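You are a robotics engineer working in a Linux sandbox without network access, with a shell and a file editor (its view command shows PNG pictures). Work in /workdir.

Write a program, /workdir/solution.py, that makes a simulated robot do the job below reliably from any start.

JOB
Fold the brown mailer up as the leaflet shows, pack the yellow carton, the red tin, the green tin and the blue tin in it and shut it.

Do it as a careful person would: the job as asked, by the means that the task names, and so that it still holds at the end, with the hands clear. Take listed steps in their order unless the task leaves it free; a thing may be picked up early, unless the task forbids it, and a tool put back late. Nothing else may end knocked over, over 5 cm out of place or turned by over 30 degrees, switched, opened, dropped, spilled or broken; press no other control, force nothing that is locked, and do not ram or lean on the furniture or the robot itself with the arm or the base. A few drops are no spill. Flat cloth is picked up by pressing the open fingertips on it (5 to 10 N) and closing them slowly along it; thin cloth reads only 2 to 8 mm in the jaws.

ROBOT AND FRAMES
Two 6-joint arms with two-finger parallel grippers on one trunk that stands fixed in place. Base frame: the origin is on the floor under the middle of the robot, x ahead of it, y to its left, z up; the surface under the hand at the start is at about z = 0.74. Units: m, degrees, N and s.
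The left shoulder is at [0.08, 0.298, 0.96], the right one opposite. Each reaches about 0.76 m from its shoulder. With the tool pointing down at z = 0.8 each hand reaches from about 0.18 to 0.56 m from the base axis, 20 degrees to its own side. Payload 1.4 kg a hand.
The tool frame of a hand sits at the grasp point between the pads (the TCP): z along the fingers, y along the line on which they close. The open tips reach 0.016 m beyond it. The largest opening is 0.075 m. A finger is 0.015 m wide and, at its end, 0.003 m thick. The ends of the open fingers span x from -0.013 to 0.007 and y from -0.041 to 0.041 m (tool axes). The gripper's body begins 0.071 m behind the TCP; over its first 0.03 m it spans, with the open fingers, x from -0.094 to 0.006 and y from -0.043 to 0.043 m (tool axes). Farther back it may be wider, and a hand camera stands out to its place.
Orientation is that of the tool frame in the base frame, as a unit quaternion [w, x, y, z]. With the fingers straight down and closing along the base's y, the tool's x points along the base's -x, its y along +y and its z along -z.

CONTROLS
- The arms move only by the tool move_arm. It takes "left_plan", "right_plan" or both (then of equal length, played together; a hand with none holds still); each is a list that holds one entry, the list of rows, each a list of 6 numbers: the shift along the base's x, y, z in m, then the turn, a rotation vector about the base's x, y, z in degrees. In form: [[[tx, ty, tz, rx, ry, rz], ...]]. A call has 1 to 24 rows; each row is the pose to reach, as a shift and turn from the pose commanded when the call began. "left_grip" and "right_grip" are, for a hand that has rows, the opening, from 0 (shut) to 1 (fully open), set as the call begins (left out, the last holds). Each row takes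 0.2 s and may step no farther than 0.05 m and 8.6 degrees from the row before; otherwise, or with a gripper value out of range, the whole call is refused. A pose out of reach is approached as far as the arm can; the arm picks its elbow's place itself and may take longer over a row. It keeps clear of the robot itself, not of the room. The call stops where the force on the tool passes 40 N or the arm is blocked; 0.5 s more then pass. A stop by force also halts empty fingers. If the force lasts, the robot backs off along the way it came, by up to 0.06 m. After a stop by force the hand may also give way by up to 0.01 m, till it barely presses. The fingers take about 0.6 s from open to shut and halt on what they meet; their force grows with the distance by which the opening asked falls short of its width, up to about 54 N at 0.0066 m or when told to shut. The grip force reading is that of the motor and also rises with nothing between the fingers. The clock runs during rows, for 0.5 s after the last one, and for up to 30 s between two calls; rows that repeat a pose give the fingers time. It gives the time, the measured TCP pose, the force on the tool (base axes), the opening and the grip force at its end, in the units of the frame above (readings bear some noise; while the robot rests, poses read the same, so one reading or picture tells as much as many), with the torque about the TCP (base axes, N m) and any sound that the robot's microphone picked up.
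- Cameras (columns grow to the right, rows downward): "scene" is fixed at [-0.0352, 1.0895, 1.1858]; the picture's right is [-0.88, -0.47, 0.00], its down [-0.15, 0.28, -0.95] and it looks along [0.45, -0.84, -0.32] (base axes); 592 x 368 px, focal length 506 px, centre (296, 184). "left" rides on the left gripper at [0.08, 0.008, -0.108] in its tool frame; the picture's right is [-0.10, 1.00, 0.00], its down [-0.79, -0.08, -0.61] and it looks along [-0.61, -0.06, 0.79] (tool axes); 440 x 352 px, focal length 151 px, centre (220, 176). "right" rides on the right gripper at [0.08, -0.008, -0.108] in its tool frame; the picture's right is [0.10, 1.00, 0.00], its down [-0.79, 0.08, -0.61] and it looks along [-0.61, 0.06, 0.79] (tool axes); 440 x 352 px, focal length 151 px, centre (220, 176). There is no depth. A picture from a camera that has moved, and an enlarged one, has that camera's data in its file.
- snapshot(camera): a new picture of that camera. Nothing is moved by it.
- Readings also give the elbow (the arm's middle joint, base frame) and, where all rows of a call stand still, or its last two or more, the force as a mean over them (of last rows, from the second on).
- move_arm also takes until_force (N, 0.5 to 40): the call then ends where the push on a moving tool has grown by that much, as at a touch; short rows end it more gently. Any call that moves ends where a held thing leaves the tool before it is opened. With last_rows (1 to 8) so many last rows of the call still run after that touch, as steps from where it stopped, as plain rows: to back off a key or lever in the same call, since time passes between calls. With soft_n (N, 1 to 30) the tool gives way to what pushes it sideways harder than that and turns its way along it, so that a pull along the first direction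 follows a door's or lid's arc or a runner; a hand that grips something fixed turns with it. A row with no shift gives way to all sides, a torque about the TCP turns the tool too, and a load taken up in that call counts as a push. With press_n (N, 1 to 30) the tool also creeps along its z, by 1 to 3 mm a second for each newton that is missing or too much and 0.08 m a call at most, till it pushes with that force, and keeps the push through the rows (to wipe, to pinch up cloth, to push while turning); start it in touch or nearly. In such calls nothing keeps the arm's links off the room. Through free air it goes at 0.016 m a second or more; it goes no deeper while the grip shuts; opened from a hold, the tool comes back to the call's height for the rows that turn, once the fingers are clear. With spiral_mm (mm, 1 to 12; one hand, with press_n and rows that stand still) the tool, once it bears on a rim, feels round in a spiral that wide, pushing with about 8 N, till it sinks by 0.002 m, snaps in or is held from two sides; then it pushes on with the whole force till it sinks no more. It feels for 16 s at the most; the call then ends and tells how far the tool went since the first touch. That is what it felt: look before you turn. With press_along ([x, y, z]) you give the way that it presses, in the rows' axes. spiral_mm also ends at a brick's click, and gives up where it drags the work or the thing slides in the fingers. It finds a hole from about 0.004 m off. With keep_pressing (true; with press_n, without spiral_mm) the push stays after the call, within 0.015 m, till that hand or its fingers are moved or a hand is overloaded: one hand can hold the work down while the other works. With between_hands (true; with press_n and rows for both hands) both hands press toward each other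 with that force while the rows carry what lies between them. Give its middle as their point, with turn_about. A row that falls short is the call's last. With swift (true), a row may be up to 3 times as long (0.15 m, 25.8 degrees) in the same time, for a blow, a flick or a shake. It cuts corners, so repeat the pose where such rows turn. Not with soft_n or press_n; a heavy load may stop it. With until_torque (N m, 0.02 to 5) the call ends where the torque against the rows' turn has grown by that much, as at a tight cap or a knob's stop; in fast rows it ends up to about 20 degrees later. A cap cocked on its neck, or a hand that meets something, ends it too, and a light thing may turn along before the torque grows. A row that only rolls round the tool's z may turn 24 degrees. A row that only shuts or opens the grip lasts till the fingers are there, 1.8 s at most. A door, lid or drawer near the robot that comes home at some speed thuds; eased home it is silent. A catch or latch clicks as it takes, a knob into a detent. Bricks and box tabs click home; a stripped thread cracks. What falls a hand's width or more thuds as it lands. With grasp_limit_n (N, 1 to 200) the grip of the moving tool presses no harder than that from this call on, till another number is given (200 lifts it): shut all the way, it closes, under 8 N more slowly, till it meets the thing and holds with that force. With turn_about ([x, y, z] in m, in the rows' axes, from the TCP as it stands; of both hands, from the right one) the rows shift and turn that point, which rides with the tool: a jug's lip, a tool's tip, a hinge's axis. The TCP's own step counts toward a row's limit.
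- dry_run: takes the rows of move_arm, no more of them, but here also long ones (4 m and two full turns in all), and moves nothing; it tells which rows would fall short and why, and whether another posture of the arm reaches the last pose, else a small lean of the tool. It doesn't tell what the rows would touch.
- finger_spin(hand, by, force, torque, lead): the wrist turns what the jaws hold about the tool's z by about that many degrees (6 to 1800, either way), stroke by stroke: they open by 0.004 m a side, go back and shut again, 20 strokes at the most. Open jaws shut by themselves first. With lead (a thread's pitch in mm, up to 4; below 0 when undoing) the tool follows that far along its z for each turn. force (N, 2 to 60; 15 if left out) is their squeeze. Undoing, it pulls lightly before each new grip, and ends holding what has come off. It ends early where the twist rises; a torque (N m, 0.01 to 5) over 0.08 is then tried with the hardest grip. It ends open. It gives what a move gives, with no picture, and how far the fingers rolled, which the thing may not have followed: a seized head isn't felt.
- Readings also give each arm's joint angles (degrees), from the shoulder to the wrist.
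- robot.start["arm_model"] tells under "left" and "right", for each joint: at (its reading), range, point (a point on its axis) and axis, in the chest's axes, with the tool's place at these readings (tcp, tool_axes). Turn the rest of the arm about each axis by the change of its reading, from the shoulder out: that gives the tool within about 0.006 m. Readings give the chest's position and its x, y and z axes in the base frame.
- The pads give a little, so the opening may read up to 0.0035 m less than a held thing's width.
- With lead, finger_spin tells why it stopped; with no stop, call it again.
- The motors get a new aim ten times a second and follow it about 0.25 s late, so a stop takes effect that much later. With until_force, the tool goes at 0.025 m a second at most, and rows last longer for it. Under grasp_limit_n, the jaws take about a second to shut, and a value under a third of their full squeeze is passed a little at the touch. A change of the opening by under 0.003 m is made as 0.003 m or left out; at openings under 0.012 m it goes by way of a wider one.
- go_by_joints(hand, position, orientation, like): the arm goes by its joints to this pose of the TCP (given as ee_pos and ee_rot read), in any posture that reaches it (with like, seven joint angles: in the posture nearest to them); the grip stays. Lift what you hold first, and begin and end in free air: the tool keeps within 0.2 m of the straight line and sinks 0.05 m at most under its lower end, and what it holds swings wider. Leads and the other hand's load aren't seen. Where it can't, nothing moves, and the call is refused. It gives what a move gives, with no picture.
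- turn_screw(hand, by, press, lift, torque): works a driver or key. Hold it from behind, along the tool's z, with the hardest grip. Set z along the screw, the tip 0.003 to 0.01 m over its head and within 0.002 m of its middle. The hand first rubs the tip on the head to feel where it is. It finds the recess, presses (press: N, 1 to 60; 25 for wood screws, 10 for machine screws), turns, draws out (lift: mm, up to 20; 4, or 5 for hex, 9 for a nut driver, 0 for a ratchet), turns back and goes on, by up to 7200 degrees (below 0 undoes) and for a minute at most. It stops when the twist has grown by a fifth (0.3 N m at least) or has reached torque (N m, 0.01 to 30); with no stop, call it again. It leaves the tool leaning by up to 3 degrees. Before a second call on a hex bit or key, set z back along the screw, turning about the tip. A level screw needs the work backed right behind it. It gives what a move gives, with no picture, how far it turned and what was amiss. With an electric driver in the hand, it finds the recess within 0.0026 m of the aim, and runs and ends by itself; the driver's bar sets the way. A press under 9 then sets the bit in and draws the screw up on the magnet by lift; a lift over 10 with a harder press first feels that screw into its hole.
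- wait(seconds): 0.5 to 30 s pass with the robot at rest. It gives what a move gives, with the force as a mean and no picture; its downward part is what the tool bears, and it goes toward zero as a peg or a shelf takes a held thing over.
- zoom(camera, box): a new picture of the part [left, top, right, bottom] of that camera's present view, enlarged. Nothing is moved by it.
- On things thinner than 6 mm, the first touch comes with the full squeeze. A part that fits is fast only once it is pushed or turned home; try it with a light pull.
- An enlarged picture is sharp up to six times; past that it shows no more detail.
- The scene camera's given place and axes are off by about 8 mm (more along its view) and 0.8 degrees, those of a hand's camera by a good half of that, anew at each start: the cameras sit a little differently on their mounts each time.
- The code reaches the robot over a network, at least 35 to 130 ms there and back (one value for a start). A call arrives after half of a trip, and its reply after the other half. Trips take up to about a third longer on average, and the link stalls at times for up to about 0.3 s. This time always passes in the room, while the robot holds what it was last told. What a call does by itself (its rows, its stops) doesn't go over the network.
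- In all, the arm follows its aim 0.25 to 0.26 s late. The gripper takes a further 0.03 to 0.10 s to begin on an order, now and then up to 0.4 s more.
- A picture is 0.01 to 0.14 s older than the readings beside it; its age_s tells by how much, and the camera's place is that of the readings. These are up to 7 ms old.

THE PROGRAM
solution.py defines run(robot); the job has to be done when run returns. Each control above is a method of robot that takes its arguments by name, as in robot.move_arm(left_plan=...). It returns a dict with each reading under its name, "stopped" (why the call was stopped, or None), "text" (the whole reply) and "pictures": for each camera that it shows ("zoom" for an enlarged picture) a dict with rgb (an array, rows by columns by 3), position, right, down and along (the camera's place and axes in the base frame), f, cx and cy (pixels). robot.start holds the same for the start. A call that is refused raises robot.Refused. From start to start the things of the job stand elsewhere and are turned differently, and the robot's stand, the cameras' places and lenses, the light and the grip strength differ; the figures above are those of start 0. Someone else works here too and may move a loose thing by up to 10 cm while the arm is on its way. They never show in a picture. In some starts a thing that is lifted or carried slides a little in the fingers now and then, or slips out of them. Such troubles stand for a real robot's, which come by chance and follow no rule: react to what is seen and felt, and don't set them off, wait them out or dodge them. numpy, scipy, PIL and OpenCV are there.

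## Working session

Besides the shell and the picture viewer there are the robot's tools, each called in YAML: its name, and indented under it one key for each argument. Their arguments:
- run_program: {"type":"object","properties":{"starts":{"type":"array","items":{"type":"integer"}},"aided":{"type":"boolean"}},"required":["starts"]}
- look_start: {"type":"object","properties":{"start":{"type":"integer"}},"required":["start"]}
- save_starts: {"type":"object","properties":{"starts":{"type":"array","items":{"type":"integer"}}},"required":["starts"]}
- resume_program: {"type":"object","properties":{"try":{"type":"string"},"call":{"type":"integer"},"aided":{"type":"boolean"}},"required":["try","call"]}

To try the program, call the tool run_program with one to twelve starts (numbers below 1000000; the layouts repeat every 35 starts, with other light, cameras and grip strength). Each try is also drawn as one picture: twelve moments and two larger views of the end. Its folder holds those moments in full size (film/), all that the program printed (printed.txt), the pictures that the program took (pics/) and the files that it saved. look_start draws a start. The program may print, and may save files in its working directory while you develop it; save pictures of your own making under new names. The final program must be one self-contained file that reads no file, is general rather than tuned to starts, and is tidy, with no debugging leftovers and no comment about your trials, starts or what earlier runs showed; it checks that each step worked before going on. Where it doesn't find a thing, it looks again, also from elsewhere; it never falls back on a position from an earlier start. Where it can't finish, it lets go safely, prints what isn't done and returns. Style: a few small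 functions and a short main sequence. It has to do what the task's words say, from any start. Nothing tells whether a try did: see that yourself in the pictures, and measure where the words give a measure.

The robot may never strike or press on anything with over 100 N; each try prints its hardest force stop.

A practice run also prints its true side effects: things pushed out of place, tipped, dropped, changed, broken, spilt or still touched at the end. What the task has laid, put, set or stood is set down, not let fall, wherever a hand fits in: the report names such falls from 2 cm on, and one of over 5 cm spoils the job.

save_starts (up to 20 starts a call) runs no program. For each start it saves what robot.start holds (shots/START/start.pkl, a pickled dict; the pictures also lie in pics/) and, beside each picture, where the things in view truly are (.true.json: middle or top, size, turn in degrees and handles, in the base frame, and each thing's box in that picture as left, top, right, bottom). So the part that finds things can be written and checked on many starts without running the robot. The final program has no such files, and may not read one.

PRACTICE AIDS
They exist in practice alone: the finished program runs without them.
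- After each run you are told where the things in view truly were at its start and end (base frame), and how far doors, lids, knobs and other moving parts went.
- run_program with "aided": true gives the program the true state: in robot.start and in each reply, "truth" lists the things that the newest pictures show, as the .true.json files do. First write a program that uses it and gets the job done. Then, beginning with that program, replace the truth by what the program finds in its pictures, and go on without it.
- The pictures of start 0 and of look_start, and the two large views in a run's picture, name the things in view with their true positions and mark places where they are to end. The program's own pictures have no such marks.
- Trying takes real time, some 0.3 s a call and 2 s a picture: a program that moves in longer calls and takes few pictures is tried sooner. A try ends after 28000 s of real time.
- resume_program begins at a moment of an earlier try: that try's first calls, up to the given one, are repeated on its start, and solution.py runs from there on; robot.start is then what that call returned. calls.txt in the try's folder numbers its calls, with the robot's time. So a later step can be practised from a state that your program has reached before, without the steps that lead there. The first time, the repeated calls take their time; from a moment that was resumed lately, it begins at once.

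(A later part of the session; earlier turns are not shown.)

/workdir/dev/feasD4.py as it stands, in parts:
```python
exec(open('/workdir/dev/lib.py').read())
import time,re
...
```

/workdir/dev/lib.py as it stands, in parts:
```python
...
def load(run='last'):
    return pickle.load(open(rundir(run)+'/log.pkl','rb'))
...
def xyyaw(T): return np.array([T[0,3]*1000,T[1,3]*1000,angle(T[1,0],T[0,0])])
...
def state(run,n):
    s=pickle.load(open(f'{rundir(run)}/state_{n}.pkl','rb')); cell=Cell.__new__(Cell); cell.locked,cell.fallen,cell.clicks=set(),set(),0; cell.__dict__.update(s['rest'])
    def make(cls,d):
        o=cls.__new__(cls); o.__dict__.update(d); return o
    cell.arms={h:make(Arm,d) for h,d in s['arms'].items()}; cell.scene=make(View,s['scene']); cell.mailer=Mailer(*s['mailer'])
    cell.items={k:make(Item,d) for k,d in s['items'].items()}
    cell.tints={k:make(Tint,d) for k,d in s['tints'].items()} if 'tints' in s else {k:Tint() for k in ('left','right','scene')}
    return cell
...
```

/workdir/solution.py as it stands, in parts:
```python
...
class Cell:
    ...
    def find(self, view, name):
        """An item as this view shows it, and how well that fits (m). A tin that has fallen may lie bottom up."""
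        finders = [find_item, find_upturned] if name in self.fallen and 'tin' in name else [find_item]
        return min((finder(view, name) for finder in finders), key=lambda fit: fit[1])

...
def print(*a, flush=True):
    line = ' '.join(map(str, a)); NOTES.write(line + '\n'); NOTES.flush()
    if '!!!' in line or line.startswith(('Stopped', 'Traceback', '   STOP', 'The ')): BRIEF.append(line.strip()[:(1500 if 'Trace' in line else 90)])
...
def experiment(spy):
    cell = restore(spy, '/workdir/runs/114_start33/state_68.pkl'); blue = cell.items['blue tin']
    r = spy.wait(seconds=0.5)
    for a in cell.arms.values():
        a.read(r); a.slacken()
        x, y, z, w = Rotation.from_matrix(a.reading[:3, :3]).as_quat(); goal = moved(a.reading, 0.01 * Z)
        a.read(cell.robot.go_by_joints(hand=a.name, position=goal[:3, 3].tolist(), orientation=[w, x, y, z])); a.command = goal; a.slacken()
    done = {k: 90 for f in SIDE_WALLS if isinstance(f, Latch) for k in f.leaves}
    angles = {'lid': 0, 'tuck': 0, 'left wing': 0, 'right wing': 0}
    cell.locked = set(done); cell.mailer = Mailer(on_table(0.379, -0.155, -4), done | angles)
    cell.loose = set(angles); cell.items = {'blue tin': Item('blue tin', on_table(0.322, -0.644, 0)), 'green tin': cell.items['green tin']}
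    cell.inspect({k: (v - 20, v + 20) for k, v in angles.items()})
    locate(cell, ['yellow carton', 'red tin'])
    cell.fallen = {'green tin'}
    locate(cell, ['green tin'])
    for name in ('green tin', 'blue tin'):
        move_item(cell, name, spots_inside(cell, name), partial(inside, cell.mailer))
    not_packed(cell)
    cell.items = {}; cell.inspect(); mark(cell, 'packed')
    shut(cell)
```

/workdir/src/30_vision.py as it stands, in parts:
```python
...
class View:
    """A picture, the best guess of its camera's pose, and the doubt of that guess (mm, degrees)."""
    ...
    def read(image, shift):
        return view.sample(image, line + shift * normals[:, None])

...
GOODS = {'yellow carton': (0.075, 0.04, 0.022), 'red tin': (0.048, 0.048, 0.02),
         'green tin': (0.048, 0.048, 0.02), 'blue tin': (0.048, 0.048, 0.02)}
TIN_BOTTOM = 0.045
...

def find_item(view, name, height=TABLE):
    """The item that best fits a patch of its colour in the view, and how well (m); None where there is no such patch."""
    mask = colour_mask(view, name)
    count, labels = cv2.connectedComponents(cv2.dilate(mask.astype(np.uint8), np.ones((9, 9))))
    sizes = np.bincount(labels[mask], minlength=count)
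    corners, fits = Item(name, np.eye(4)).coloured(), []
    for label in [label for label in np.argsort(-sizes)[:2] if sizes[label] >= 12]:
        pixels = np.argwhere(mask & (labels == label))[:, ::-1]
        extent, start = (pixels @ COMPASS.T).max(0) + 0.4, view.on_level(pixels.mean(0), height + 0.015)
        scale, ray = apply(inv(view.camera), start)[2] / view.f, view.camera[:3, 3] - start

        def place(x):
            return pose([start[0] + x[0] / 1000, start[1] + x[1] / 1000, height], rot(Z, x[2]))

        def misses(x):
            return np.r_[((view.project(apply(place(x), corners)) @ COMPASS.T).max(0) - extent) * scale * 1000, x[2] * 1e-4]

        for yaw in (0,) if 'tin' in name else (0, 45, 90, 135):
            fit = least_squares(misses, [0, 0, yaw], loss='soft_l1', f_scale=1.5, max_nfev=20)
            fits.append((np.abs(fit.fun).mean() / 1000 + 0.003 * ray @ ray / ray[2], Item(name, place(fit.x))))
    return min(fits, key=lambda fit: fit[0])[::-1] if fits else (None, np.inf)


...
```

View /tmp/a.png

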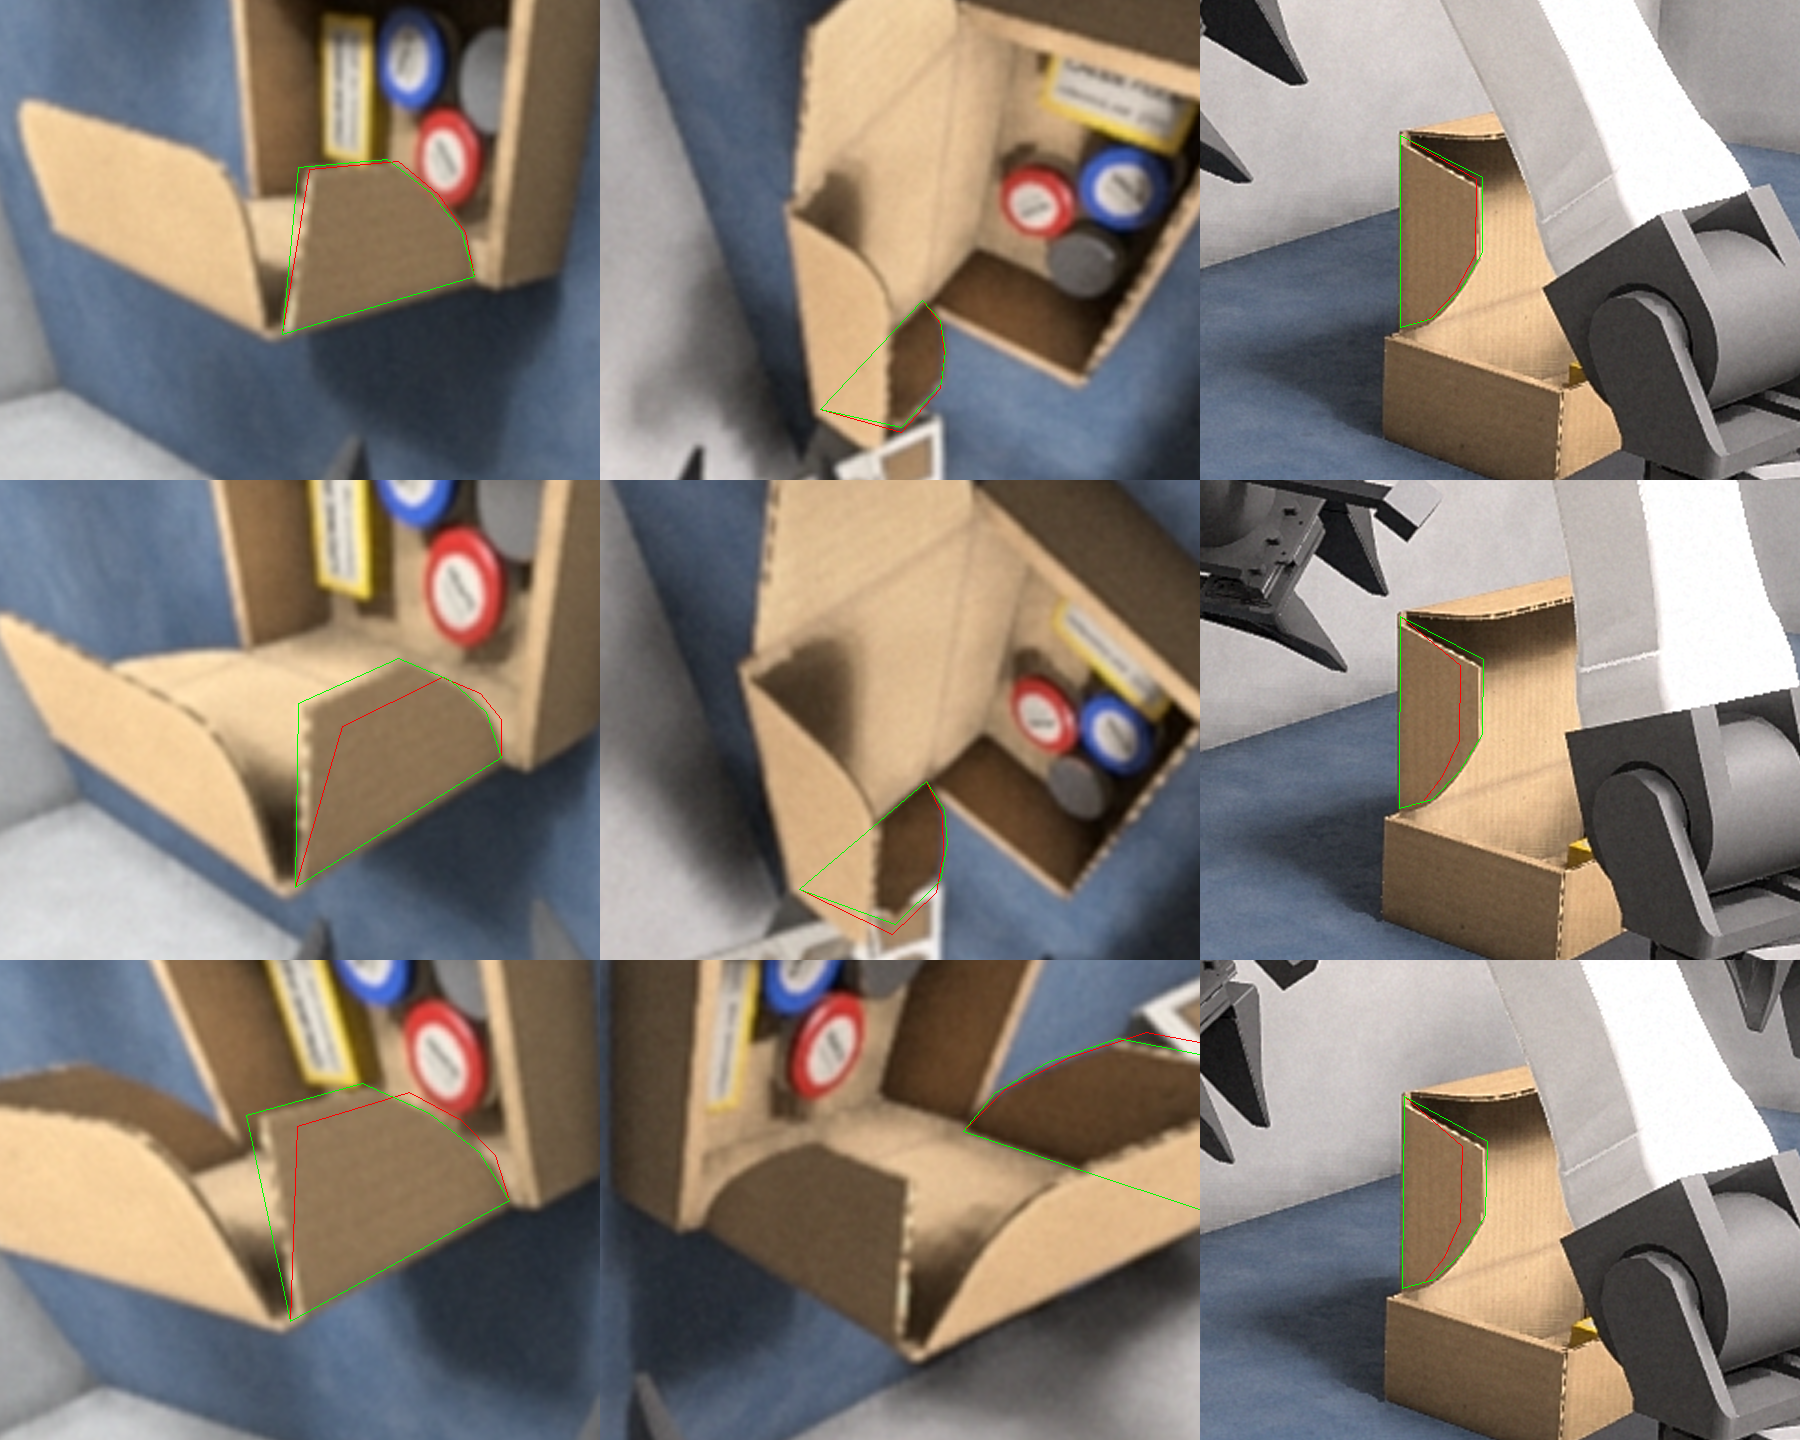

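```bash
cd /workdir; cp src_113/70_strokes.py src_113/86_steps.py src/; sed -i 's/^def find_item(view, name, height=TABLE):/def find_item(view, name):/; s/view.on_level(pixels.mean(0), height + 0.015)/view.on_level(pixels.mean(0), TABLE + 0.015)/; s/start\[1\] + x\[1\] \/ 1000, height\]/start[1] + x[1] \/ 1000, TABLE]/' src/30_vision.py; diff -r src src_113; sh dev/final.sh; cp solution.py dev/solution_120.py; cp -r src src_120
grep -n "open(\|pickle\|truth\|print(\|^import\|^from" solution.py; wc -l solution.py
python3 - <<'E'
exec(open('/workdir/dev/lib.py').read())
cell=state('114_start33',68)
def pic(p):
    d=json.load(open(p[:-4]+'.json')); d['rgb']=np.array(Image.open(p).convert('RGB')); return d
for p in ('1057_zoom','1087_zoom'):
    v=View(pic(f'runs/113_start33/pics/{p}.png'),cell.tints['left'])
    for fallen in (set(),{'green tin'}):
        cell.fallen=fallen; i,m=cell.find(v,'green tin'); print(p,fallen,None if i is None else xyyaw(i.place),round(m,4))
E
```

```text
diff -r src/30_vision.py src_113/30_vision.py
224d223
< TIN_BOTTOM = 0.045
279c278
< def find_item(view, name):
---
> def find_item(view, name, height=TABLE):
287c286
<         extent, start = (pixels @ COMPASS.T).max(0) + 0.4, view.on_level(pixels.mean(0), TABLE + 0.015)
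---
>         extent, start = (pixels @ COMPASS.T).max(0) + 0.4, view.on_level(pixels.mean(0), height + 0.015)
291c290
<             return pose([start[0] + x[0] / 1000, start[1] + x[1] / 1000, TABLE], rot(Z, x[2]))
---
>             return pose([start[0] + x[0] / 1000, start[1] + x[1] / 1000, height], rot(Z, x[2]))
300,313d298
< 
< 
< def find_upturned(view, name):
<     """A tin that lies bottom up, told by a disc of bare metal of its size, and how well that fits (m); None where there is none."""
<     fits = [(None, np.inf)]
<     for light in (70, 110, 160, 210):
<         _, labels, stats, _ = cv2.connectedComponentsWithStats(np.uint8((np.abs(view.warmth) < 0.11) & (view.rgb.min(2) > light)))
<         for label in 1 + np.flatnonzero(stats[1:, cv2.CC_STAT_AREA] > 200):
<             extent = (view.on_level(np.argwhere(labels == label)[:, ::-1], TABLE + GOODS[name][2])[:, :2] @ COMPASS.T).max(0)
<             middle = 2 * extent @ COMPASS / len(COMPASS)
<             miss = np.abs(extent - COMPASS @ middle - TIN_BOTTOM / 2).max()
<             if miss < 0.003:
<                 fits.append((Item(name, on_table(*middle, 0)), miss))
<     return min(fits, key=lambda fit: fit[1])
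diff -r src/50_cell.py src_113/50_cell.py
13c13
<         self.loose, self.locked, self.fallen, self.clicks, self.variety = set(), set(), set(), 0, 0
---
>         self.loose, self.locked, self.clicks, self.variety = set(), set(), 0, 0
170c170
<             item, miss = self.find(view, name)
---
>             item, miss = find_item(view, name)
175,179d174
<     def find(self, view, name):
<         """An item as this view shows it, and how well that fits (m). A tin that has fallen may lie bottom up."""
<         finders = [find_item, find_upturned] if name in self.fallen and 'tin' in name else [find_item]
<         return min((finder(view, name) for finder in finders), key=lambda fit: fit[1])
< 
182c177
<         item, miss = self.find(view, name)
---
>         item, miss = find_item(view, name)
184c179
<             item, miss = self.find(self.view(arm, view.box_round(item.place[:3, 3] + 0.01 * Z, 0.18)), name)
---
>             item, miss = find_item(self.view(arm, view.box_round(item.place[:3, 3] + 0.01 * Z, 0.18)), name)
diff -r src/75_goods.py src_113/75_goods.py
32c32
<     item, miss = cell.find(view, name)
---
>     item, miss = find_item(view, name)
168,169d167
<     if not holds(arm, item):
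<         cell.fallen.add(item.name)
244c242
<             found = {name: cell.find(view, name) for name in missing}
---
>             found = {name: find_item(view, name) for name in missing}
diff -r src/85_closing.py src_113/85_closing.py
41c41
< def wedge(mailer, steps, radius):
---
> def wedge(mailer, steps):
44c44
<     steps = [(lid, tuck), (lid, tuck), (max(lid, steps[0][0] - 2), tuck + 8)] + [(max(a, lid), b) for a, b in steps]
---
>     steps = [(lid, tuck), (lid, tuck), (max(lid, 18), tuck + 8)] + [(max(a, lid), b) for a, b in steps]
46c46
<     on_tuck, on_lid = (np.array([shape.point(name, 0, out, -CARD / 2) for shape in shapes]) for name, out in (('tuck', radius), ('lid', 0.085)))
---
>     on_tuck, on_lid = (np.array([shape.point(name, 0, out, -CARD / 2) for shape in shapes]) for name, out in (('tuck', 0.04), ('lid', 0.085)))
65,66c65,66
<     steps = [(13, 88), (13, 105), (12, 122), (11, 141)]
<     return rank_wedge(cell, arm, *wedge(cell.mailer, steps, 0.045), near(0.05, 0.012, 1, 1), near(60, 6, 4, 0.5), 0.075)
---
>     steps = [(20, 88), (20, 105), (16, 122), (12, 138)]
>     return rank_wedge(cell, arm, *wedge(cell.mailer, steps), near(0.05, 0.012, 1, 1), near(60, 6, 4, 0.5), 0.075)
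72c72
<     shapes, on_tuck, chords = wedge(cell.mailer, steps, 0.04)
---
>     shapes, on_tuck, chords = wedge(cell.mailer, steps)
7:import copy
8:import itertools
9:from functools import partial
11:import cv2
12:import numpy as np
13:from scipy.ndimage import map_coordinates
14:from scipy.optimize import least_squares
15:from scipy.spatial.transform import Rotation
2343:        print('The hands could not be brought clear.')
2356:        print(f'Stopped, as {why}. Not done: {", ".join(left)}.')
2358 solution.py
1057_zoom set() [240.86 322.15   1.49] 0.0012
1057_zoom {'green tin'} [240.86 322.15   1.49] 0.0012
1087_zoom set() [335.05 285.13   6.  ] 0.0089
1087_zoom {'green tin'} [330.63 285.8    0.  ] 0.0013
```

run_program:
  starts: [312,313,315,317,320,323,326,329,332,335,338,341]
  aided: false

```text
start 312: the program ran to its end; ended at 2392 s after 1299 calls; force stops 0; side effects: none; picture: runs/120_start312/film.png
truly, at the start (base frame, m): brown mailer middle [0.353, 0.008, 0.741], turned -88.0 degrees; yellow carton middle [0.554, -0.187, 0.751], turned 23.0 degrees; brown mailer inside top [0.357, 0.008, 0.743], turned -88.0 degrees; red tin middle [0.293, 0.411, 0.75], turned 39.0 degrees; green tin middle [0.258, 0.314, 0.75], turned 8.0 degrees; blue tin middle [0.315, -0.323, 0.75], turned 1.0 degrees; brown mailer left inner wall middle [0.346, 0.215, 0.741], turned to 0.0 degrees (shut 90.0, open 0.0); brown mailer right outer wall middle [0.357, -0.128, 0.741], turned to 0.0 degrees (shut 90.0, open 0.0); brown mailer left wall top middle [0.347, 0.179, 0.741], turned to 0.0 degrees (shut 90.0, open 0.0); brown mailer right front ear middle [0.262, -0.124, 0.741], turned to -0.0 degrees (shut 90.0, open 0.0); brown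 mailer right wall top middle [0.359, -0.164, 0.741], turned to 0.0 degrees (shut 90.0, open 0.0); brown mailer left outer wall middle [0.348, 0.144, 0.741], turned to 0.0 degrees (shut 90.0, open 0.0); brown mailer right inner wall middle [0.36, -0.199, 0.741], turned to 0.0 degrees (shut 90.0, open 0.0); brown mailer left back ear middle [0.444, 0.139, 0.741], turned to 0.0 degrees (shut 90.0, open 0.0); brown mailer front wall middle [0.257, 0.005, 0.741], turned to 0.0 degrees (shut 90.0, open 0.0); brown mailer right back ear middle [0.452, -0.118, 0.741], turned to 0.0 degrees (shut 90.0, open 0.0)
truly, at the end (base frame, m): brown mailer middle [0.344, -0.016, 0.741], turned -128.0 degrees; brown mailer left wall top middle [0.406, 0.064, 0.806], turned to 91.5 degrees (shut 90.0, open 0.0); brown mailer right wall top middle [0.283, -0.095, 0.806], turned to 92.2 degrees (shut 90.0, open 0.0); brown mailer left front ear middle [0.377, 0.085, 0.773], turned to 89.6 degrees (shut 90.0, open 0.0); brown mailer left outer wall middle [0.408, 0.066, 0.774], turned to 89.6 degrees (shut 90.0, open 0.0); brown mailer left lid wing middle [0.4, 0.056, 0.78], turned to 92.5 degrees (shut 90.0, open 0.0); brown mailer left inner wall middle [0.403, 0.061, 0.774], turned to 87.9 degrees (shut 90.0, open 0.0); brown mailer right outer wall middle [0.281, -0.097, 0.774], turned to 89.6 degrees (shut 90.0, open 0.0); brown mailer right lid wing middle [0.288, -0.087, 0.78], turned to 92.8 degrees (shut 90.0, open 0.0); brown mailer right inner wall middle [0.285, -0.092, 0.774], turned to 87.1 degrees (shut 90.0, open 0.0); brown mailer back wall middle [0.394, -0.054, 0.774], turned to 91.2 degrees (shut 90.0, open 0.0); brown mailer lid middle [0.344, -0.016, 0.804],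 turned to 90.9 degrees (shut 90.0, open 0.0); brown mailer front wall middle [0.293, 0.024, 0.774], turned to 89.2 degrees (shut 90.0, open 0.0); brown mailer tuck flap middle [0.296, 0.022, 0.773], turned to 88.7 degrees (shut 90.0, open 0.0); leaflet middle [0.574, 0.422, 0.873], turned -73.0 degrees
truly, parts that move: brown mailer left inner wall turns from 90 (shut) to 0 (open) degrees: 0 at the start, 0 to 105.6 on the way, 87.9 at the end; brown mailer right outer wall turns from 90 (shut) to 0 (open) degrees: 0 at the start, -0.2 to 90.4 on the way, 89.6 at the end; brown mailer left wall top turns from 90 (shut) to 0 (open) degrees: 0 at the start, -0.7 to 98.5 on the way, 91.5 at the end; brown mailer right front ear turns from 90 (shut) to 0 (open) degrees: -0 at the start, -23.7 to 154.8 on the way, 89.6 at the end; brown mailer right wall top turns from 90 (shut) to 0 (open) degrees: 0 at the start, 0 to 98.8 on the way, 92.2 at the end; brown mailer left outer wall turns from 90 (shut) to 0 (open) degrees: 0 at the start, -0.2 to 90.4 on the way, 89.6 at the end; brown mailer right inner wall turns from 90 (shut) to 0 (open) degrees: 0 at the start, -0.2 to 107.5 on the way, 87.1 at the end; brown mailer left back ear turns from 90 (shut) to 0 (open) degrees: 0 at the start, -40 to 147.6 on the way, 89.6 at the end

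start 313: the program ran to its end; ended at 2330 s after 1242 calls; force stops 0; side effects: none; picture: runs/120_start313/film.png
truly, at the start (base frame, m): brown mailer middle [0.384, 0.073, 0.741], turned -87.0 degrees; yellow carton middle [0.326, -0.258, 0.751], turned -120.0 degrees; brown mailer inside top [0.388, 0.074, 0.743], turned -87.0 degrees; red tin middle [0.308, 0.429, 0.75], turned 118.0 degrees; green tin middle [0.241, 0.318, 0.75], turned -169.0 degrees; blue tin middle [0.328, -0.376, 0.75], turned 123.0 degrees; brown mailer left front ear middle [0.281, 0.196, 0.741], turned to -0.0 degrees (shut 90.0, open 0.0); brown mailer left outer wall middle [0.376, 0.209, 0.741], turned to 0.0 degrees (shut 90.0, open 0.0); brown mailer front wall middle [0.288, 0.068, 0.741], turned to 0.0 degrees (shut 90.0, open 0.0); brown mailer right front ear middle [0.296, -0.061, 0.741], turned to 0.0 degrees (shut 90.0, open 0.0); brown mailer left wall top middle [0.374, 0.245, 0.741], turned to 0.0 degrees (shut 90.0, open 0.0); brown mailer left inner wall middle [0.372, 0.28, 0.741], turned to 0.0 degrees (shut 90.0, open 0.0); brown mailer right outer wall middle [0.392, -0.062, 0.742], turned to 0.0 degrees (shut 90.0, open 0.0); brown mailer right wall top middle [0.394, -0.098, 0.742], turned to 0.0 degrees (shut 90.0, open 0.0); brown mailer right inner wall middle [0.396, -0.133, 0.742], turned to 0.0 degrees (shut 90.0, open 0.0); brown mailer left back ear middle [0.471, 0.207, 0.741], turned to 0.0 degrees (shut 90.0, open 0.0)
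truly, at the end (base frame, m): brown mailer middle [0.35, -0.034, 0.741], turned -131.0 degrees; brown mailer left wall top middle [0.416, 0.042, 0.807], turned to 87.3 degrees (shut 90.0, open 0.0); brown mailer right wall top middle [0.284, -0.109, 0.806], turned to 92.0 degrees (shut 90.0, open 0.0); brown mailer left front ear middle [0.389, 0.065, 0.773], turned to 89.6 degrees (shut 90.0, open 0.0); brown mailer left lid wing middle [0.411, 0.036, 0.78], turned to 89.1 degrees (shut 90.0, open 0.0); brown mailer right lid wing middle [0.29, -0.102, 0.78], turned to 93.0 degrees (shut 90.0, open 0.0); brown mailer right outer wall middle [0.282, -0.112, 0.774], turned to 89.6 degrees (shut 90.0, open 0.0); brown mailer right inner wall middle [0.286, -0.106, 0.774], turned to 87.4 degrees (shut 90.0, open 0.0); brown mailer left inner wall middle [0.413, 0.039, 0.775], turned to 92.0 degrees (shut 90.0, open 0.0); brown mailer left outer wall middle [0.418, 0.044, 0.774], turned to 89.6 degrees (shut 90.0, open 0.0); brown mailer lid middle [0.35, -0.034, 0.804], turned to 90.9 degrees (shut 90.0, open 0.0); brown mailer front wall middle [0.301, 0.009, 0.774], turned to 89.2 degrees (shut 90.0, open 0.0); brown mailer back wall middle [0.398, -0.075, 0.774], turned to 91.2 degrees (shut 90.0, open 0.0); leaflet middle [0.525, 0.493, 0.873], turned -86.0 degrees
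truly, parts that move: brown mailer left front ear turns from 90 (shut) to 0 (open) degrees: -0 at the start, -41.4 to 157.1 on the way, 89.6 at the end; brown mailer left outer wall turns from 90 (shut) to 0 (open) degrees: 0 at the start, -0.3 to 90.6 on the way, 89.6 at the end; brown mailer front wall turns from 90 (shut) to 0 (open) degrees: 0 at the start, 0 to 150.1 on the way, 89.2 at the end; brown mailer right front ear turns from 90 (shut) to 0 (open) degrees: 0 at the start, -41.4 to 147.7 on the way, 89.6 at the end; brown mailer left wall top turns from 90 (shut) to 0 (open) degrees: 0 at the start, -2.6 to 91.7 on the way, 87.3 at the end; brown mailer left inner wall turns from 90 (shut) to 0 (open) degrees: 0 at the start, 0 to 110.7 on the way, 92 at the end; brown mailer right outer wall turns from 90 (shut) to 0 (open) degrees: 0 at the start, -0.2 to 90.4 on the way, 89.6 at the end; brown mailer right wall top turns from 90 (shut) to 0 (open) degrees: 0 at the start, -3 to 99.5 on the way, 92 at the end

start 315: the program ran to its end; ended at 2207 s after 1238 calls; force stops 0; side effects: none; picture: runs/120_start315/film.png
truly, at the start (base frame, m): brown mailer middle [0.394, 0.09, 0.741], turned -101.0 degrees; yellow carton middle [0.201, -0.098, 0.751], turned 2.0 degrees; brown mailer inside top [0.398, 0.089, 0.743], turned -101.0 degrees; red tin middle [0.266, 0.393, 0.75], turned 20.0 degrees; green tin middle [0.445, 0.396, 0.75], turned -23.0 degrees; blue tin middle [0.204, -0.244, 0.75], turned 75.0 degrees; brown mailer right front ear middle [0.277, -0.018, 0.741], turned to -0.0 degrees (shut 90.0, open 0.0); brown mailer right outer wall middle [0.369, -0.044, 0.741], turned to 0.0 degrees (shut 90.0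, open 0.0); brown mailer front wall middle [0.3, 0.108, 0.741], turned to 0.0 degrees (shut 90.0, open 0.0); brown mailer right wall top middle [0.362, -0.079, 0.741], turned to 0.0 degrees (shut 90.0, open 0.0); brown mailer right inner wall middle [0.355, -0.113, 0.741], turned to 0.0 degrees (shut 90.0, open 0.0); brown mailer left front ear middle [0.325, 0.234, 0.741], turned to -0.0 degrees (shut 90.0, open 0.0); brown mailer left outer wall middle [0.42, 0.224, 0.741], turned to 0.0 degrees (shut 90.0, open 0.0); brown mailer left wall top middle [0.427, 0.259, 0.741], turned to 0.0 degrees (shut 90.0, open 0.0); brown mailer right back ear middle [0.464, -0.054, 0.741], turned to 0.0 degrees (shut 90.0, open 0.0); brown mailer left inner wall middle [0.434, 0.293, 0.741], turned to 0.0 degrees (shut 90.0, open 0.0)
truly, at the end (base frame, m): brown mailer middle [0.356, -0.026, 0.741], turned -131.0 degrees; brown mailer left wall top middle [0.421, 0.05, 0.806], turned to 91.9 degrees (shut 90.0, open 0.0); brown mailer left lid wing middle [0.415, 0.043, 0.78], turned to 92.0 degrees (shut 90.0, open 0.0); brown mailer left outer wall middle [0.423, 0.052, 0.774], turned to 89.6 degrees (shut 90.0, open 0.0); brown mailer left inner wall middle [0.419, 0.047, 0.774], turned to 87.5 degrees (shut 90.0, open 0.0); brown mailer right wall top middle [0.29, -0.102, 0.806], turned to 92.2 degrees (shut 90.0, open 0.0); brown mailer lid middle [0.356, -0.026, 0.804], turned to 90.9 degrees (shut 90.0, open 0.0); brown mailer front wall middle [0.307, 0.016, 0.774], turned to 89.2 degrees (shut 90.0, open 0.0); brown mailer tuck flap middle [0.309, 0.014, 0.773], turned to 88.7 degrees (shut 90.0, open 0.0); brown mailer right lid wing middle [0.295, -0.096, 0.78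], turned to 89.1 degrees (shut 90.0, open 0.0); brown mailer right outer wall middle [0.288, -0.104, 0.774], turned to 89.6 degrees (shut 90.0, open 0.0); brown mailer right inner wall middle [0.293, -0.099, 0.774], turned to 87.2 degrees (shut 90.0, open 0.0); brown mailer back wall middle [0.404, -0.067, 0.774], turned to 91.2 degrees (shut 90.0, open 0.0)
truly, parts that move: brown mailer right front ear turns from 90 (shut) to 0 (open) degrees: -0 at the start, -36.6 to 152 on the way, 89.6 at the end; brown mailer right outer wall turns from 90 (shut) to 0 (open) degrees: 0 at the start, -0.2 to 90.4 on the way, 89.6 at the end; brown mailer front wall turns from 90 (shut) to 0 (open) degrees: 0 at the start, 0 to 148.9 on the way, 89.2 at the end; brown mailer right wall top turns from 90 (shut) to 0 (open) degrees: 0 at the start, -3.7 to 99.5 on the way, 92.2 at the end; brown mailer right inner wall turns from 90 (shut) to 0 (open) degrees: 0 at the start, 0 to 110 on the way, 87.2 at the end; brown mailer left front ear turns from 90 (shut) to 0 (open) degrees: -0 at the start, -36.6 to 151.5 on the way, 89.6 at the end; brown mailer left outer wall turns from 90 (shut) to 0 (open) degrees: 0 at the start, -0.3 to 90.4 on the way, 89.6 at the end; brown mailer left wall top turns from 90 (shut) to 0 (open) degrees: 0 at the start, -2.1 to 98.7 on the way, 91.9 at the end

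start 317: the program ran to its end; ended at 2459 s after 1422 calls; force stops 0; side effects: none; picture: runs/120_start317/film.png
truly, at the start (base frame, m): brown mailer middle [0.309, -0.028, 0.741], turned -98.0 degrees; yellow carton middle [0.377, -0.406, 0.751], turned -22.0 degrees; brown mailer inside top [0.313, -0.029, 0.743], turned -98.0 degrees; red tin middle [0.398, 0.273, 0.75], turned -35.0 degrees; green tin middle [0.448, 0.178, 0.75], turned -97.0 degrees; blue tin middle [0.259, -0.339, 0.75], turned -143.0 degrees; brown mailer left front ear middle [0.233, 0.113, 0.741], turned to -0.0 degrees (shut 90.0, open 0.0); brown mailer left outer wall middle [0.328, 0.106, 0.741], turned to 0.0 degrees (shut 90.0, open 0.0); brown mailer front wall middle [0.214, -0.014, 0.741], turned to 0.0 degrees (shut 90.0, open 0.0); brown mailer left wall top middle [0.334, 0.142, 0.741], turned to 0.0 degrees (shut 90.0, open 0.0); brown mailer left inner wall middle [0.339, 0.177, 0.741], turned to 0.0 degrees (shut 90.0, open 0.0); brown mailer left back ear middle [0.422, 0.086, 0.741], turned to 0.0 degrees (shut 90.0, open 0.0); brown mailer back wall middle [0.405, -0.042, 0.741], turned to -0.0 degrees (shut 90.0, open 0.0); brown mailer right outer wall middle [0.289, -0.163, 0.741], turned to 0.0 degrees (shut 90.0, open 0.0); brown mailer right wall top middle [0.284, -0.198, 0.741], turned to 0.0 degrees (shut 90.0, open 0.0); brown mailer right inner wall middle [0.279, -0.233, 0.741], turned to 0.0 degrees (shut 90.0, open 0.0)
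truly, at the end (base frame, m): brown mailer middle [0.36, -0.033, 0.741], turned -132.0 degrees; brown mailer right wall top middle [0.294, -0.108, 0.806], turned to 92.6 degrees (shut 90.0, open 0.0); brown mailer left wall top middle [0.427, 0.041, 0.806], turned to 92.5 degrees (shut 90.0, open 0.0); brown mailer right outer wall middle [0.291, -0.11, 0.774], turned to 89.6 degrees (shut 90.0, open 0.0); brown mailer right lid wing middle [0.299, -0.101, 0.78], turned to 91.0 degrees (shut 90.0, open 0.0); brown mailer right inner wall middle [0.296, -0.105, 0.774], turned to 86.7 degrees (shut 90.0, open 0.0); brown mailer left front ear middle [0.401, 0.065, 0.773], turned to 89.6 degrees (shut 90.0, open 0.0); brown mailer left lid wing middle [0.421, 0.035, 0.78], turned to 91.8 degrees (shut 90.0, open 0.0); brown mailer left outer wall middle [0.429, 0.044, 0.774], turned to 89.6 degrees (shut 90.0, open 0.0); brown mailer left inner wall middle [0.425, 0.039, 0.774], turned to 86.9 degrees (shut 90.0, open 0.0); brown mailer lid middle [0.361, -0.033, 0.804], turned to 90.9 degrees (shut 90.0, open 0.0); brown mailer back wall middle [0.408, -0.075, 0.774], turned to 91.2 degrees (shut 90.0, open 0.0); brown mailer front wall middle [0.312, 0.01, 0.774], turned to 89.2 degrees (shut 90.0, open 0.0); brown mailer tuck flap middle [0.315, 0.008, 0.773], turned to 88.7 degrees (shut 90.0, open 0.0); leaflet middle [0.645, 0.405, 0.873], turned -85.0 degrees
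truly, parts that move: brown mailer left front ear turns from 90 (shut) to 0 (open) degrees: -0 at the start, -54.8 to 166.9 on the way, 89.6 at the end; brown mailer left outer wall turns from 90 (shut) to 0 (open) degrees: 0 at the start, -7 to 90.7 on the way, 89.6 at the end; brown mailer front wall turns from 90 (shut) to 0 (open) degrees: 0 at the start, 0 to 153.8 on the way, 89.2 at the end; brown mailer left wall top turns from 90 (shut) to 0 (open) degrees: 0 at the start, -0.4 to 98.8 on the way, 92.5 at the end; brown mailer left inner wall turns from 90 (shut) to 0 (open) degrees: 0 at the start, -0.1 to 107.6 on the way, 86.9 at the end; brown mailer left back ear turns from 90 (shut) to 0 (open) degrees: 0 at the start, -27.9 to 152.3 on the way, 89.6 at the end; brown mailer back wall turns from 90 (shut) to 0 (open) degrees: -0 at the start, -0.3 to 148 on the way, 91.2 at the end; brown mailer right outer wall turns from 90 (shut) to 0 (open) degrees: 0 at the start, -0.3 to 90.4 on the way, 89.6 at the end

start 320: the program ran to its end; ended at 2543 s after 1427 calls; force stops 0; side effects: none; picture: runs/120_start320/film.png
truly, at the start (base frame, m): brown mailer middle [0.333, -0.05, 0.741], turned -90.0 degrees; yellow carton middle [0.304, -0.343, 0.751], turned 176.0 degrees; brown mailer inside top [0.337, -0.05, 0.743], turned -90.0 degrees; red tin middle [0.274, 0.276, 0.75], turned 125.0 degrees; green tin middle [0.427, 0.25, 0.75], turned 134.0 degrees; blue tin middle [0.425, -0.421, 0.75], turned -58.0 degrees; brown mailer left front ear middle [0.239, 0.079, 0.741], turned to -0.0 degrees (shut 90.0, open 0.0); brown mailer left outer wall middle [0.334, 0.086, 0.741], turned to 0.0 degrees (shut 90.0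, open 0.0); brown mailer left wall top middle [0.335, 0.122, 0.741], turned to 0.0 degrees (shut 90.0, open 0.0); brown mailer front wall middle [0.237, -0.049, 0.741], turned to 0.0 degrees (shut 90.0, open 0.0); brown mailer left inner wall middle [0.335, 0.157, 0.741], turned to 0.0 degrees (shut 90.0, open 0.0); brown mailer left back ear middle [0.43, 0.078, 0.741], turned to 0.0 degrees (shut 90.0, open 0.0); brown mailer back wall middle [0.43, -0.051, 0.741], turned to -0.0 degrees (shut 90.0, open 0.0); brown mailer right front ear middle [0.237, -0.178, 0.741], turned to -0.0 degrees (shut 90.0, open 0.0); brown mailer right outer wall middle [0.332, -0.186, 0.741], turned to 0.0 degrees (shut 90.0, open 0.0); brown mailer right wall top middle [0.332, -0.222, 0.741], turned to 0.0 degrees (shut 90.0, open 0.0)
truly, at the end (base frame, m): brown mailer middle [0.352, -0.031, 0.741], turned -132.0 degrees; brown mailer left wall top middle [0.418, 0.044, 0.806], turned to 92.1 degrees (shut 90.0, open 0.0); brown mailer left lid wing middle [0.412, 0.037, 0.78], turned to 92.5 degrees (shut 90.0, open 0.0); brown mailer left outer wall middle [0.421, 0.046, 0.774], turned to 89.6 degrees (shut 90.0, open 0.0); brown mailer left inner wall middle [0.416, 0.041, 0.774], turned to 87.3 degrees (shut 90.0, open 0.0); brown mailer lid middle [0.352, -0.031, 0.804], turned to 90.8 degrees (shut 90.0, open 0.0); brown mailer right wall top middle [0.285, -0.105, 0.806], turned to 92.6 degrees (shut 90.0, open 0.0); brown mailer front wall middle [0.304, 0.012, 0.774], turned to 89.2 degrees (shut 90.0, open 0.0); brown mailer tuck flap middle [0.306, 0.01, 0.773], turned to 88.8 degrees (shut 90.0, open 0.0); brown mailer right lid wing middle [0.291, -0.099, 0.78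], turned to 90.9 degrees (shut 90.0, open 0.0); brown mailer right outer wall middle [0.283, -0.108, 0.774], turned to 89.6 degrees (shut 90.0, open 0.0); brown mailer right inner wall middle [0.288, -0.103, 0.774], turned to 86.7 degrees (shut 90.0, open 0.0); brown mailer back wall middle [0.399, -0.073, 0.774], turned to 91.2 degrees (shut 90.0, open 0.0); leaflet middle [0.635, 0.377, 0.873], turned -91.0 degrees
truly, parts that move: brown mailer left front ear turns from 90 (shut) to 0 (open) degrees: -0 at the start, -40.7 to 149.7 on the way, 89.6 at the end; brown mailer left outer wall turns from 90 (shut) to 0 (open) degrees: 0 at the start, -0.2 to 90.4 on the way, 89.6 at the end; brown mailer left wall top turns from 90 (shut) to 0 (open) degrees: 0 at the start, -0.5 to 95.9 on the way, 92.1 at the end; brown mailer front wall turns from 90 (shut) to 0 (open) degrees: 0 at the start, 0 to 149.9 on the way, 89.2 at the end; brown mailer left inner wall turns from 90 (shut) to 0 (open) degrees: 0 at the start, -0.1 to 107.4 on the way, 87.3 at the end; brown mailer left back ear turns from 90 (shut) to 0 (open) degrees: 0 at the start, -27.8 to 149.1 on the way, 89.6 at the end; brown mailer back wall turns from 90 (shut) to 0 (open) degrees: -0 at the start, -0.3 to 147.8 on the way, 91.2 at the end; brown mailer right front ear turns from 90 (shut) to 0 (open) degrees: -0 at the start, -21.2 to 148.6 on the way, 89.6 at the end

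start 323: the program ran to its end; ended at 2242 s after 1255 calls; force stops 0; side effects: none; picture: runs/120_start323/film.png
truly, at the start (base frame, m): brown mailer middle [0.336, 0.009, 0.741], turned -105.0 degrees; yellow carton middle [0.21, -0.316, 0.751], turned -15.0 degrees; brown mailer inside top [0.339, 0.008, 0.743], turned -105.0 degrees; red tin middle [0.228, 0.318, 0.75], turned -8.0 degrees; green tin middle [0.395, 0.379, 0.75], turned 19.0 degrees; blue tin middle [0.453, -0.342, 0.75], turned 34.0 degrees; brown mailer right outer wall middle [0.299, -0.122, 0.741], turned to 0.0 degrees (shut 90.0, open 0.0); brown mailer right wall top middle [0.29, -0.156, 0.741], turned to 0.0 degrees (shut 90.0, open 0.0); brown mailer right back ear middle [0.393, -0.14, 0.741], turned to 0.0 degrees (shut 90.0, open 0.0); brown mailer right inner wall middle [0.28, -0.19, 0.741], turned to 0.0 degrees (shut 90.0, open 0.0); brown mailer right front ear middle [0.21, -0.089, 0.741], turned to -0.0 degrees (shut 90.0, open 0.0); brown mailer back wall middle [0.429, -0.016, 0.741], turned to -0.0 degrees (shut 90.0, open 0.0); brown mailer front wall middle [0.243, 0.035, 0.741], turned to 0.0 degrees (shut 90.0, open 0.0); brown mailer left front ear middle [0.278, 0.159, 0.741], turned to -0.0 degrees (shut 90.0, open 0.0); brown mailer right lid wing middle [0.49, -0.154, 0.741], turned to 0.0 degrees (shut 90.0, open 0.0); brown mailer left outer wall middle [0.372, 0.14, 0.741], turned to 0.0 degrees (shut 90.0, open 0.0)
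truly, at the end (base frame, m): brown mailer middle [0.363, -0.017, 0.741], turned -128.0 degrees; brown mailer left wall top middle [0.426, 0.061, 0.806], turned to 92.0 degrees (shut 90.0, open 0.0); brown mailer left lid wing middle [0.419, 0.053, 0.78], turned to 94.6 degrees (shut 90.0, open 0.0); brown mailer left outer wall middle [0.428, 0.064, 0.774], turned to 89.6 degrees (shut 90.0, open 0.0); brown mailer left inner wall middle [0.423, 0.058, 0.774], turned to 87.4 degrees (shut 90.0, open 0.0); brown mailer right wall top middle [0.301, -0.096, 0.806], turned to 92.5 degrees (shut 90.0, open 0.0); brown mailer lid middle [0.364, -0.018, 0.804], turned to 90.9 degrees (shut 90.0, open 0.0); brown mailer front wall middle [0.313, 0.023, 0.774], turned to 89.2 degrees (shut 90.0, open 0.0); brown mailer tuck flap middle [0.315, 0.021, 0.773], turned to 88.7 degrees (shut 90.0, open 0.0); brown mailer right lid wing middle [0.306, -0.09, 0.78], turned to 90.2 degrees (shut 90.0, open 0.0); brown mailer right outer wall middle [0.299, -0.099, 0.774], turned to 89.6 degrees (shut 90.0, open 0.0); brown mailer right inner wall middle [0.304, -0.093, 0.774], turned to 86.8 degrees (shut 90.0, open 0.0); brown mailer back wall middle [0.413, -0.057, 0.774], turned to 91.2 degrees (shut 90.0, open 0.0); leaflet middle [0.59, 0.419, 0.873], turned -94.0 degrees
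truly, parts that move: brown mailer right outer wall turns from 90 (shut) to 0 (open) degrees: 0 at the start, -0.2 to 90.5 on the way, 89.6 at the end; brown mailer right wall top turns from 90 (shut) to 0 (open) degrees: 0 at the start, 0 to 99.4 on the way, 92.5 at the end; brown mailer right back ear turns from 90 (shut) to 0 (open) degrees: 0 at the start, -28 to 156.5 on the way, 89.6 at the end; brown mailer right inner wall turns from 90 (shut) to 0 (open) degrees: 0 at the start, -21.8 to 110.4 on the way, 86.8 at the end; brown mailer right front ear turns from 90 (shut) to 0 (open) degrees: -0 at the start, -26.4 to 148.4 on the way, 89.6 at the end; brown mailer back wall turns from 90 (shut) to 0 (open) degrees: -0 at the start, -0.2 to 148 on the way, 91.2 at the end; brown mailer front wall turns from 90 (shut) to 0 (open) degrees: 0 at the start, 0 to 152.1 on the way, 89.2 at the end; brown mailer left front ear turns from 90 (shut) to 0 (open) degrees: -0 at the start, -49 to 155.3 on the way, 89.6 at the end

start 326: the program ran to its end; ended at 2133 s after 1188 calls; force stops 0; side effects: none; picture: runs/120_start326/film.png
truly, at the start (base frame, m): brown mailer middle [0.411, -0.043, 0.741], turned -106.0 degrees; yellow carton middle [0.425, -0.44, 0.751], turned 133.0 degrees; brown mailer inside top [0.415, -0.044, 0.743], turned -106.0 degrees; red tin middle [0.342, 0.206, 0.75], turned -45.0 degrees; green tin middle [0.535, 0.3, 0.75], turned 31.0 degrees; blue tin middle [0.684, -0.27, 0.75], turned 48.0 degrees; brown mailer right wall top middle [0.364, -0.208, 0.741], turned to 0.0 degrees (shut 90.0, open 0.0); brown mailer right inner wall middle [0.355, -0.242, 0.741], turned to 0.0 degrees (shut 90.0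, open 0.0); brown mailer left front ear middle [0.355, 0.107, 0.741], turned to -0.0 degrees (shut 90.0, open 0.0); brown mailer right outer wall middle [0.374, -0.173, 0.741], turned to 0.0 degrees (shut 90.0, open 0.0); brown mailer right front ear middle [0.285, -0.14, 0.741], turned to -0.0 degrees (shut 90.0, open 0.0); brown mailer front wall middle [0.319, -0.016, 0.741], turned to 0.0 degrees (shut 90.0, open 0.0); brown mailer right back ear middle [0.468, -0.192, 0.741], turned to 0.0 degrees (shut 90.0, open 0.0); brown mailer left outer wall middle [0.449, 0.088, 0.741], turned to 0.0 degrees (shut 90.0, open 0.0); brown mailer left wall top middle [0.459, 0.123, 0.741], turned to 0.0 degrees (shut 90.0, open 0.0); brown mailer left inner wall middle [0.468, 0.157, 0.741], turned to 0.0 degrees (shut 90.0, open 0.0)
truly, at the end (base frame, m): brown mailer middle [0.342, -0.017, 0.741], turned -129.0 degrees; brown mailer left wall top middle [0.405, 0.06, 0.807], turned to 89.5 degrees (shut 90.0, open 0.0); brown mailer right wall top middle [0.279, -0.095, 0.806], turned to 92.0 degrees (shut 90.0, open 0.0); brown mailer left lid wing middle [0.4, 0.053, 0.78], turned to 92.6 degrees (shut 90.0, open 0.0); brown mailer left outer wall middle [0.408, 0.063, 0.774], turned to 89.6 degrees (shut 90.0, open 0.0); brown mailer left inner wall middle [0.403, 0.057, 0.775], turned to 89.9 degrees (shut 90.0, open 0.0); brown mailer lid middle [0.342, -0.018, 0.804], turned to 90.9 degrees (shut 90.0, open 0.0); brown mailer right lid wing middle [0.285, -0.088, 0.78], turned to 92.9 degrees (shut 90.0, open 0.0); brown mailer right outer wall middle [0.276, -0.098, 0.774], turned to 89.6 degrees (shut 90.0, open 0.0); brown mailer front wall middle [0.292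, 0.023, 0.774], turned to 89.2 degrees (shut 90.0, open 0.0); brown mailer right inner wall middle [0.281, -0.092, 0.774], turned to 87.3 degrees (shut 90.0, open 0.0); brown mailer tuck flap middle [0.295, 0.022, 0.773], turned to 88.7 degrees (shut 90.0, open 0.0); brown mailer back wall middle [0.391, -0.057, 0.774], turned to 91.2 degrees (shut 90.0, open 0.0)
truly, parts that move: brown mailer right wall top turns from 90 (shut) to 0 (open) degrees: 0 at the start, -2.4 to 99.2 on the way, 92 at the end; brown mailer right inner wall turns from 90 (shut) to 0 (open) degrees: 0 at the start, -0.1 to 107 on the way, 87.3 at the end; brown mailer left front ear turns from 90 (shut) to 0 (open) degrees: -0 at the start, -42.7 to 153.8 on the way, 89.6 at the end; brown mailer right outer wall turns from 90 (shut) to 0 (open) degrees: 0 at the start, -0.2 to 90.4 on the way, 89.6 at the end; brown mailer right front ear turns from 90 (shut) to 0 (open) degrees: -0 at the start, -22.4 to 151.4 on the way, 89.6 at the end; brown mailer front wall turns from 90 (shut) to 0 (open) degrees: 0 at the start, 0 to 150.4 on the way, 89.2 at the end; brown mailer right back ear turns from 90 (shut) to 0 (open) degrees: 0 at the start, -30.2 to 152.4 on the way, 89.6 at the end; brown mailer left outer wall turns from 90 (shut) to 0 (open) degrees: 0 at the start, -0.2 to 91.3 on the way, 89.6 at the end

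start 329: the program ran to its end; ended at 2337 s after 1309 calls; force stops 0; side effects: none; picture: runs/120_start329/film.png
truly, at the start (base frame, m): brown mailer middle [0.372, 0.043, 0.741], turned -92.0 degrees; yellow carton middle [0.529, -0.175, 0.751], turned -54.0 degrees; brown mailer inside top [0.376, 0.043, 0.743], turned -92.0 degrees; red tin middle [0.313, 0.359, 0.75], turned 120.0 degrees; green tin middle [0.526, 0.245, 0.75], turned -123.0 degrees; blue tin middle [0.27, -0.25, 0.75], turned -76.0 degrees; brown mailer right front ear middle [0.272, -0.082, 0.741], turned to -0.0 degrees (shut 90.0, open 0.0); brown mailer left front ear middle [0.282, 0.175, 0.741], turned to -0.0 degrees (shut 90.0, open 0.0); brown mailer left outer wall middle [0.378, 0.179, 0.741], turned to 0.0 degrees (shut 90.0, open 0.0); brown mailer right outer wall middle [0.367, -0.093, 0.741], turned to 0.0 degrees (shut 90.0, open 0.0); brown mailer front wall middle [0.276, 0.047, 0.741], turned to 0.0 degrees (shut 90.0, open 0.0); brown mailer right wall top middle [0.365, -0.129, 0.741], turned to 0.0 degrees (shut 90.0, open 0.0); brown mailer left wall top middle [0.379, 0.215, 0.741], turned to 0.0 degrees (shut 90.0, open 0.0); brown mailer right inner wall middle [0.364, -0.164, 0.741], turned to 0.0 degrees (shut 90.0, open 0.0); brown mailer left inner wall middle [0.381, 0.25, 0.741], turned to 0.0 degrees (shut 90.0, open 0.0); brown mailer left back ear middle [0.473, 0.168, 0.741], turned to 0.0 degrees (shut 90.0, open 0.0)
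truly, at the end (base frame, m): brown mailer middle [0.362, -0.026, 0.741], turned -130.0 degrees; brown mailer left wall top middle [0.427, 0.051, 0.806], turned to 91.9 degrees (shut 90.0, open 0.0); brown mailer left front ear middle [0.399, 0.074, 0.773], turned to 89.6 degrees (shut 90.0, open 0.0); brown mailer left outer wall middle [0.429, 0.054, 0.774], turned to 89.6 degrees (shut 90.0, open 0.0); brown mailer left lid wing middle [0.421, 0.044, 0.78], turned to 92.8 degrees (shut 90.0, open 0.0); brown mailer left inner wall middle [0.424, 0.048, 0.774], turned to 87.5 degrees (shut 90.0, open 0.0); brown mailer right wall top middle [0.298, -0.103, 0.806], turned to 92.1 degrees (shut 90.0, open 0.0); brown mailer right lid wing middle [0.304, -0.096, 0.78], turned to 92.8 degrees (shut 90.0, open 0.0); brown mailer lid middle [0.363, -0.026, 0.804], turned to 90.9 degrees (shut 90.0, open 0.0); brown mailer right outer wall middle [0.296, -0.105, 0.774], turned to 89.6 degrees (shut 90.0, open 0.0); brown mailer right inner wall middle [0.301, -0.1, 0.774], turned to 87.3 degrees (shut 90.0, open 0.0); brown mailer front wall middle [0.313, 0.015, 0.774], turned to 89.2 degrees (shut 90.0, open 0.0); brown mailer tuck flap middle [0.315, 0.014, 0.773], turned to 88.7 degrees (shut 90.0, open 0.0); brown mailer back wall middle [0.411, -0.066, 0.774], turned to 91.2 degrees (shut 90.0, open 0.0); leaflet middle [0.682, 0.484, 0.873], turned -88.0 degrees
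truly, parts that move: brown mailer right front ear turns from 90 (shut) to 0 (open) degrees: -0 at the start, -28.1 to 152.1 on the way, 89.6 at the end; brown mailer left front ear turns from 90 (shut) to 0 (open) degrees: -0 at the start, -51.7 to 148.4 on the way, 89.6 at the end; brown mailer left outer wall turns from 90 (shut) to 0 (open) degrees: 0 at the start, -0.2 to 90.4 on the way, 89.6 at the end; brown mailer right outer wall turns from 90 (shut) to 0 (open) degrees: 0 at the start, -0.2 to 90.4 on the way, 89.6 at the end; brown mailer front wall turns from 90 (shut) to 0 (open) degrees: 0 at the start, 0 to 152.9 on the way, 89.2 at the end; brown mailer right wall top turns from 90 (shut) to 0 (open) degrees: 0 at the start, -0.2 to 99.5 on the way, 92.1 at the end; brown mailer left wall top turns from 90 (shut) to 0 (open) degrees: 0 at the start, -0.8 to 96.6 on the way, 91.9 at the end; brown mailer right inner wall turns from 90 (shut) to 0 (open) degrees: 0 at the start, -0.1 to 110.1 on the way, 87.3 at the end

start 332: the program ran to its end; ended at 2261 s after 1236 calls; force stops 0; side effects: none; picture: runs/120_start332/film.png
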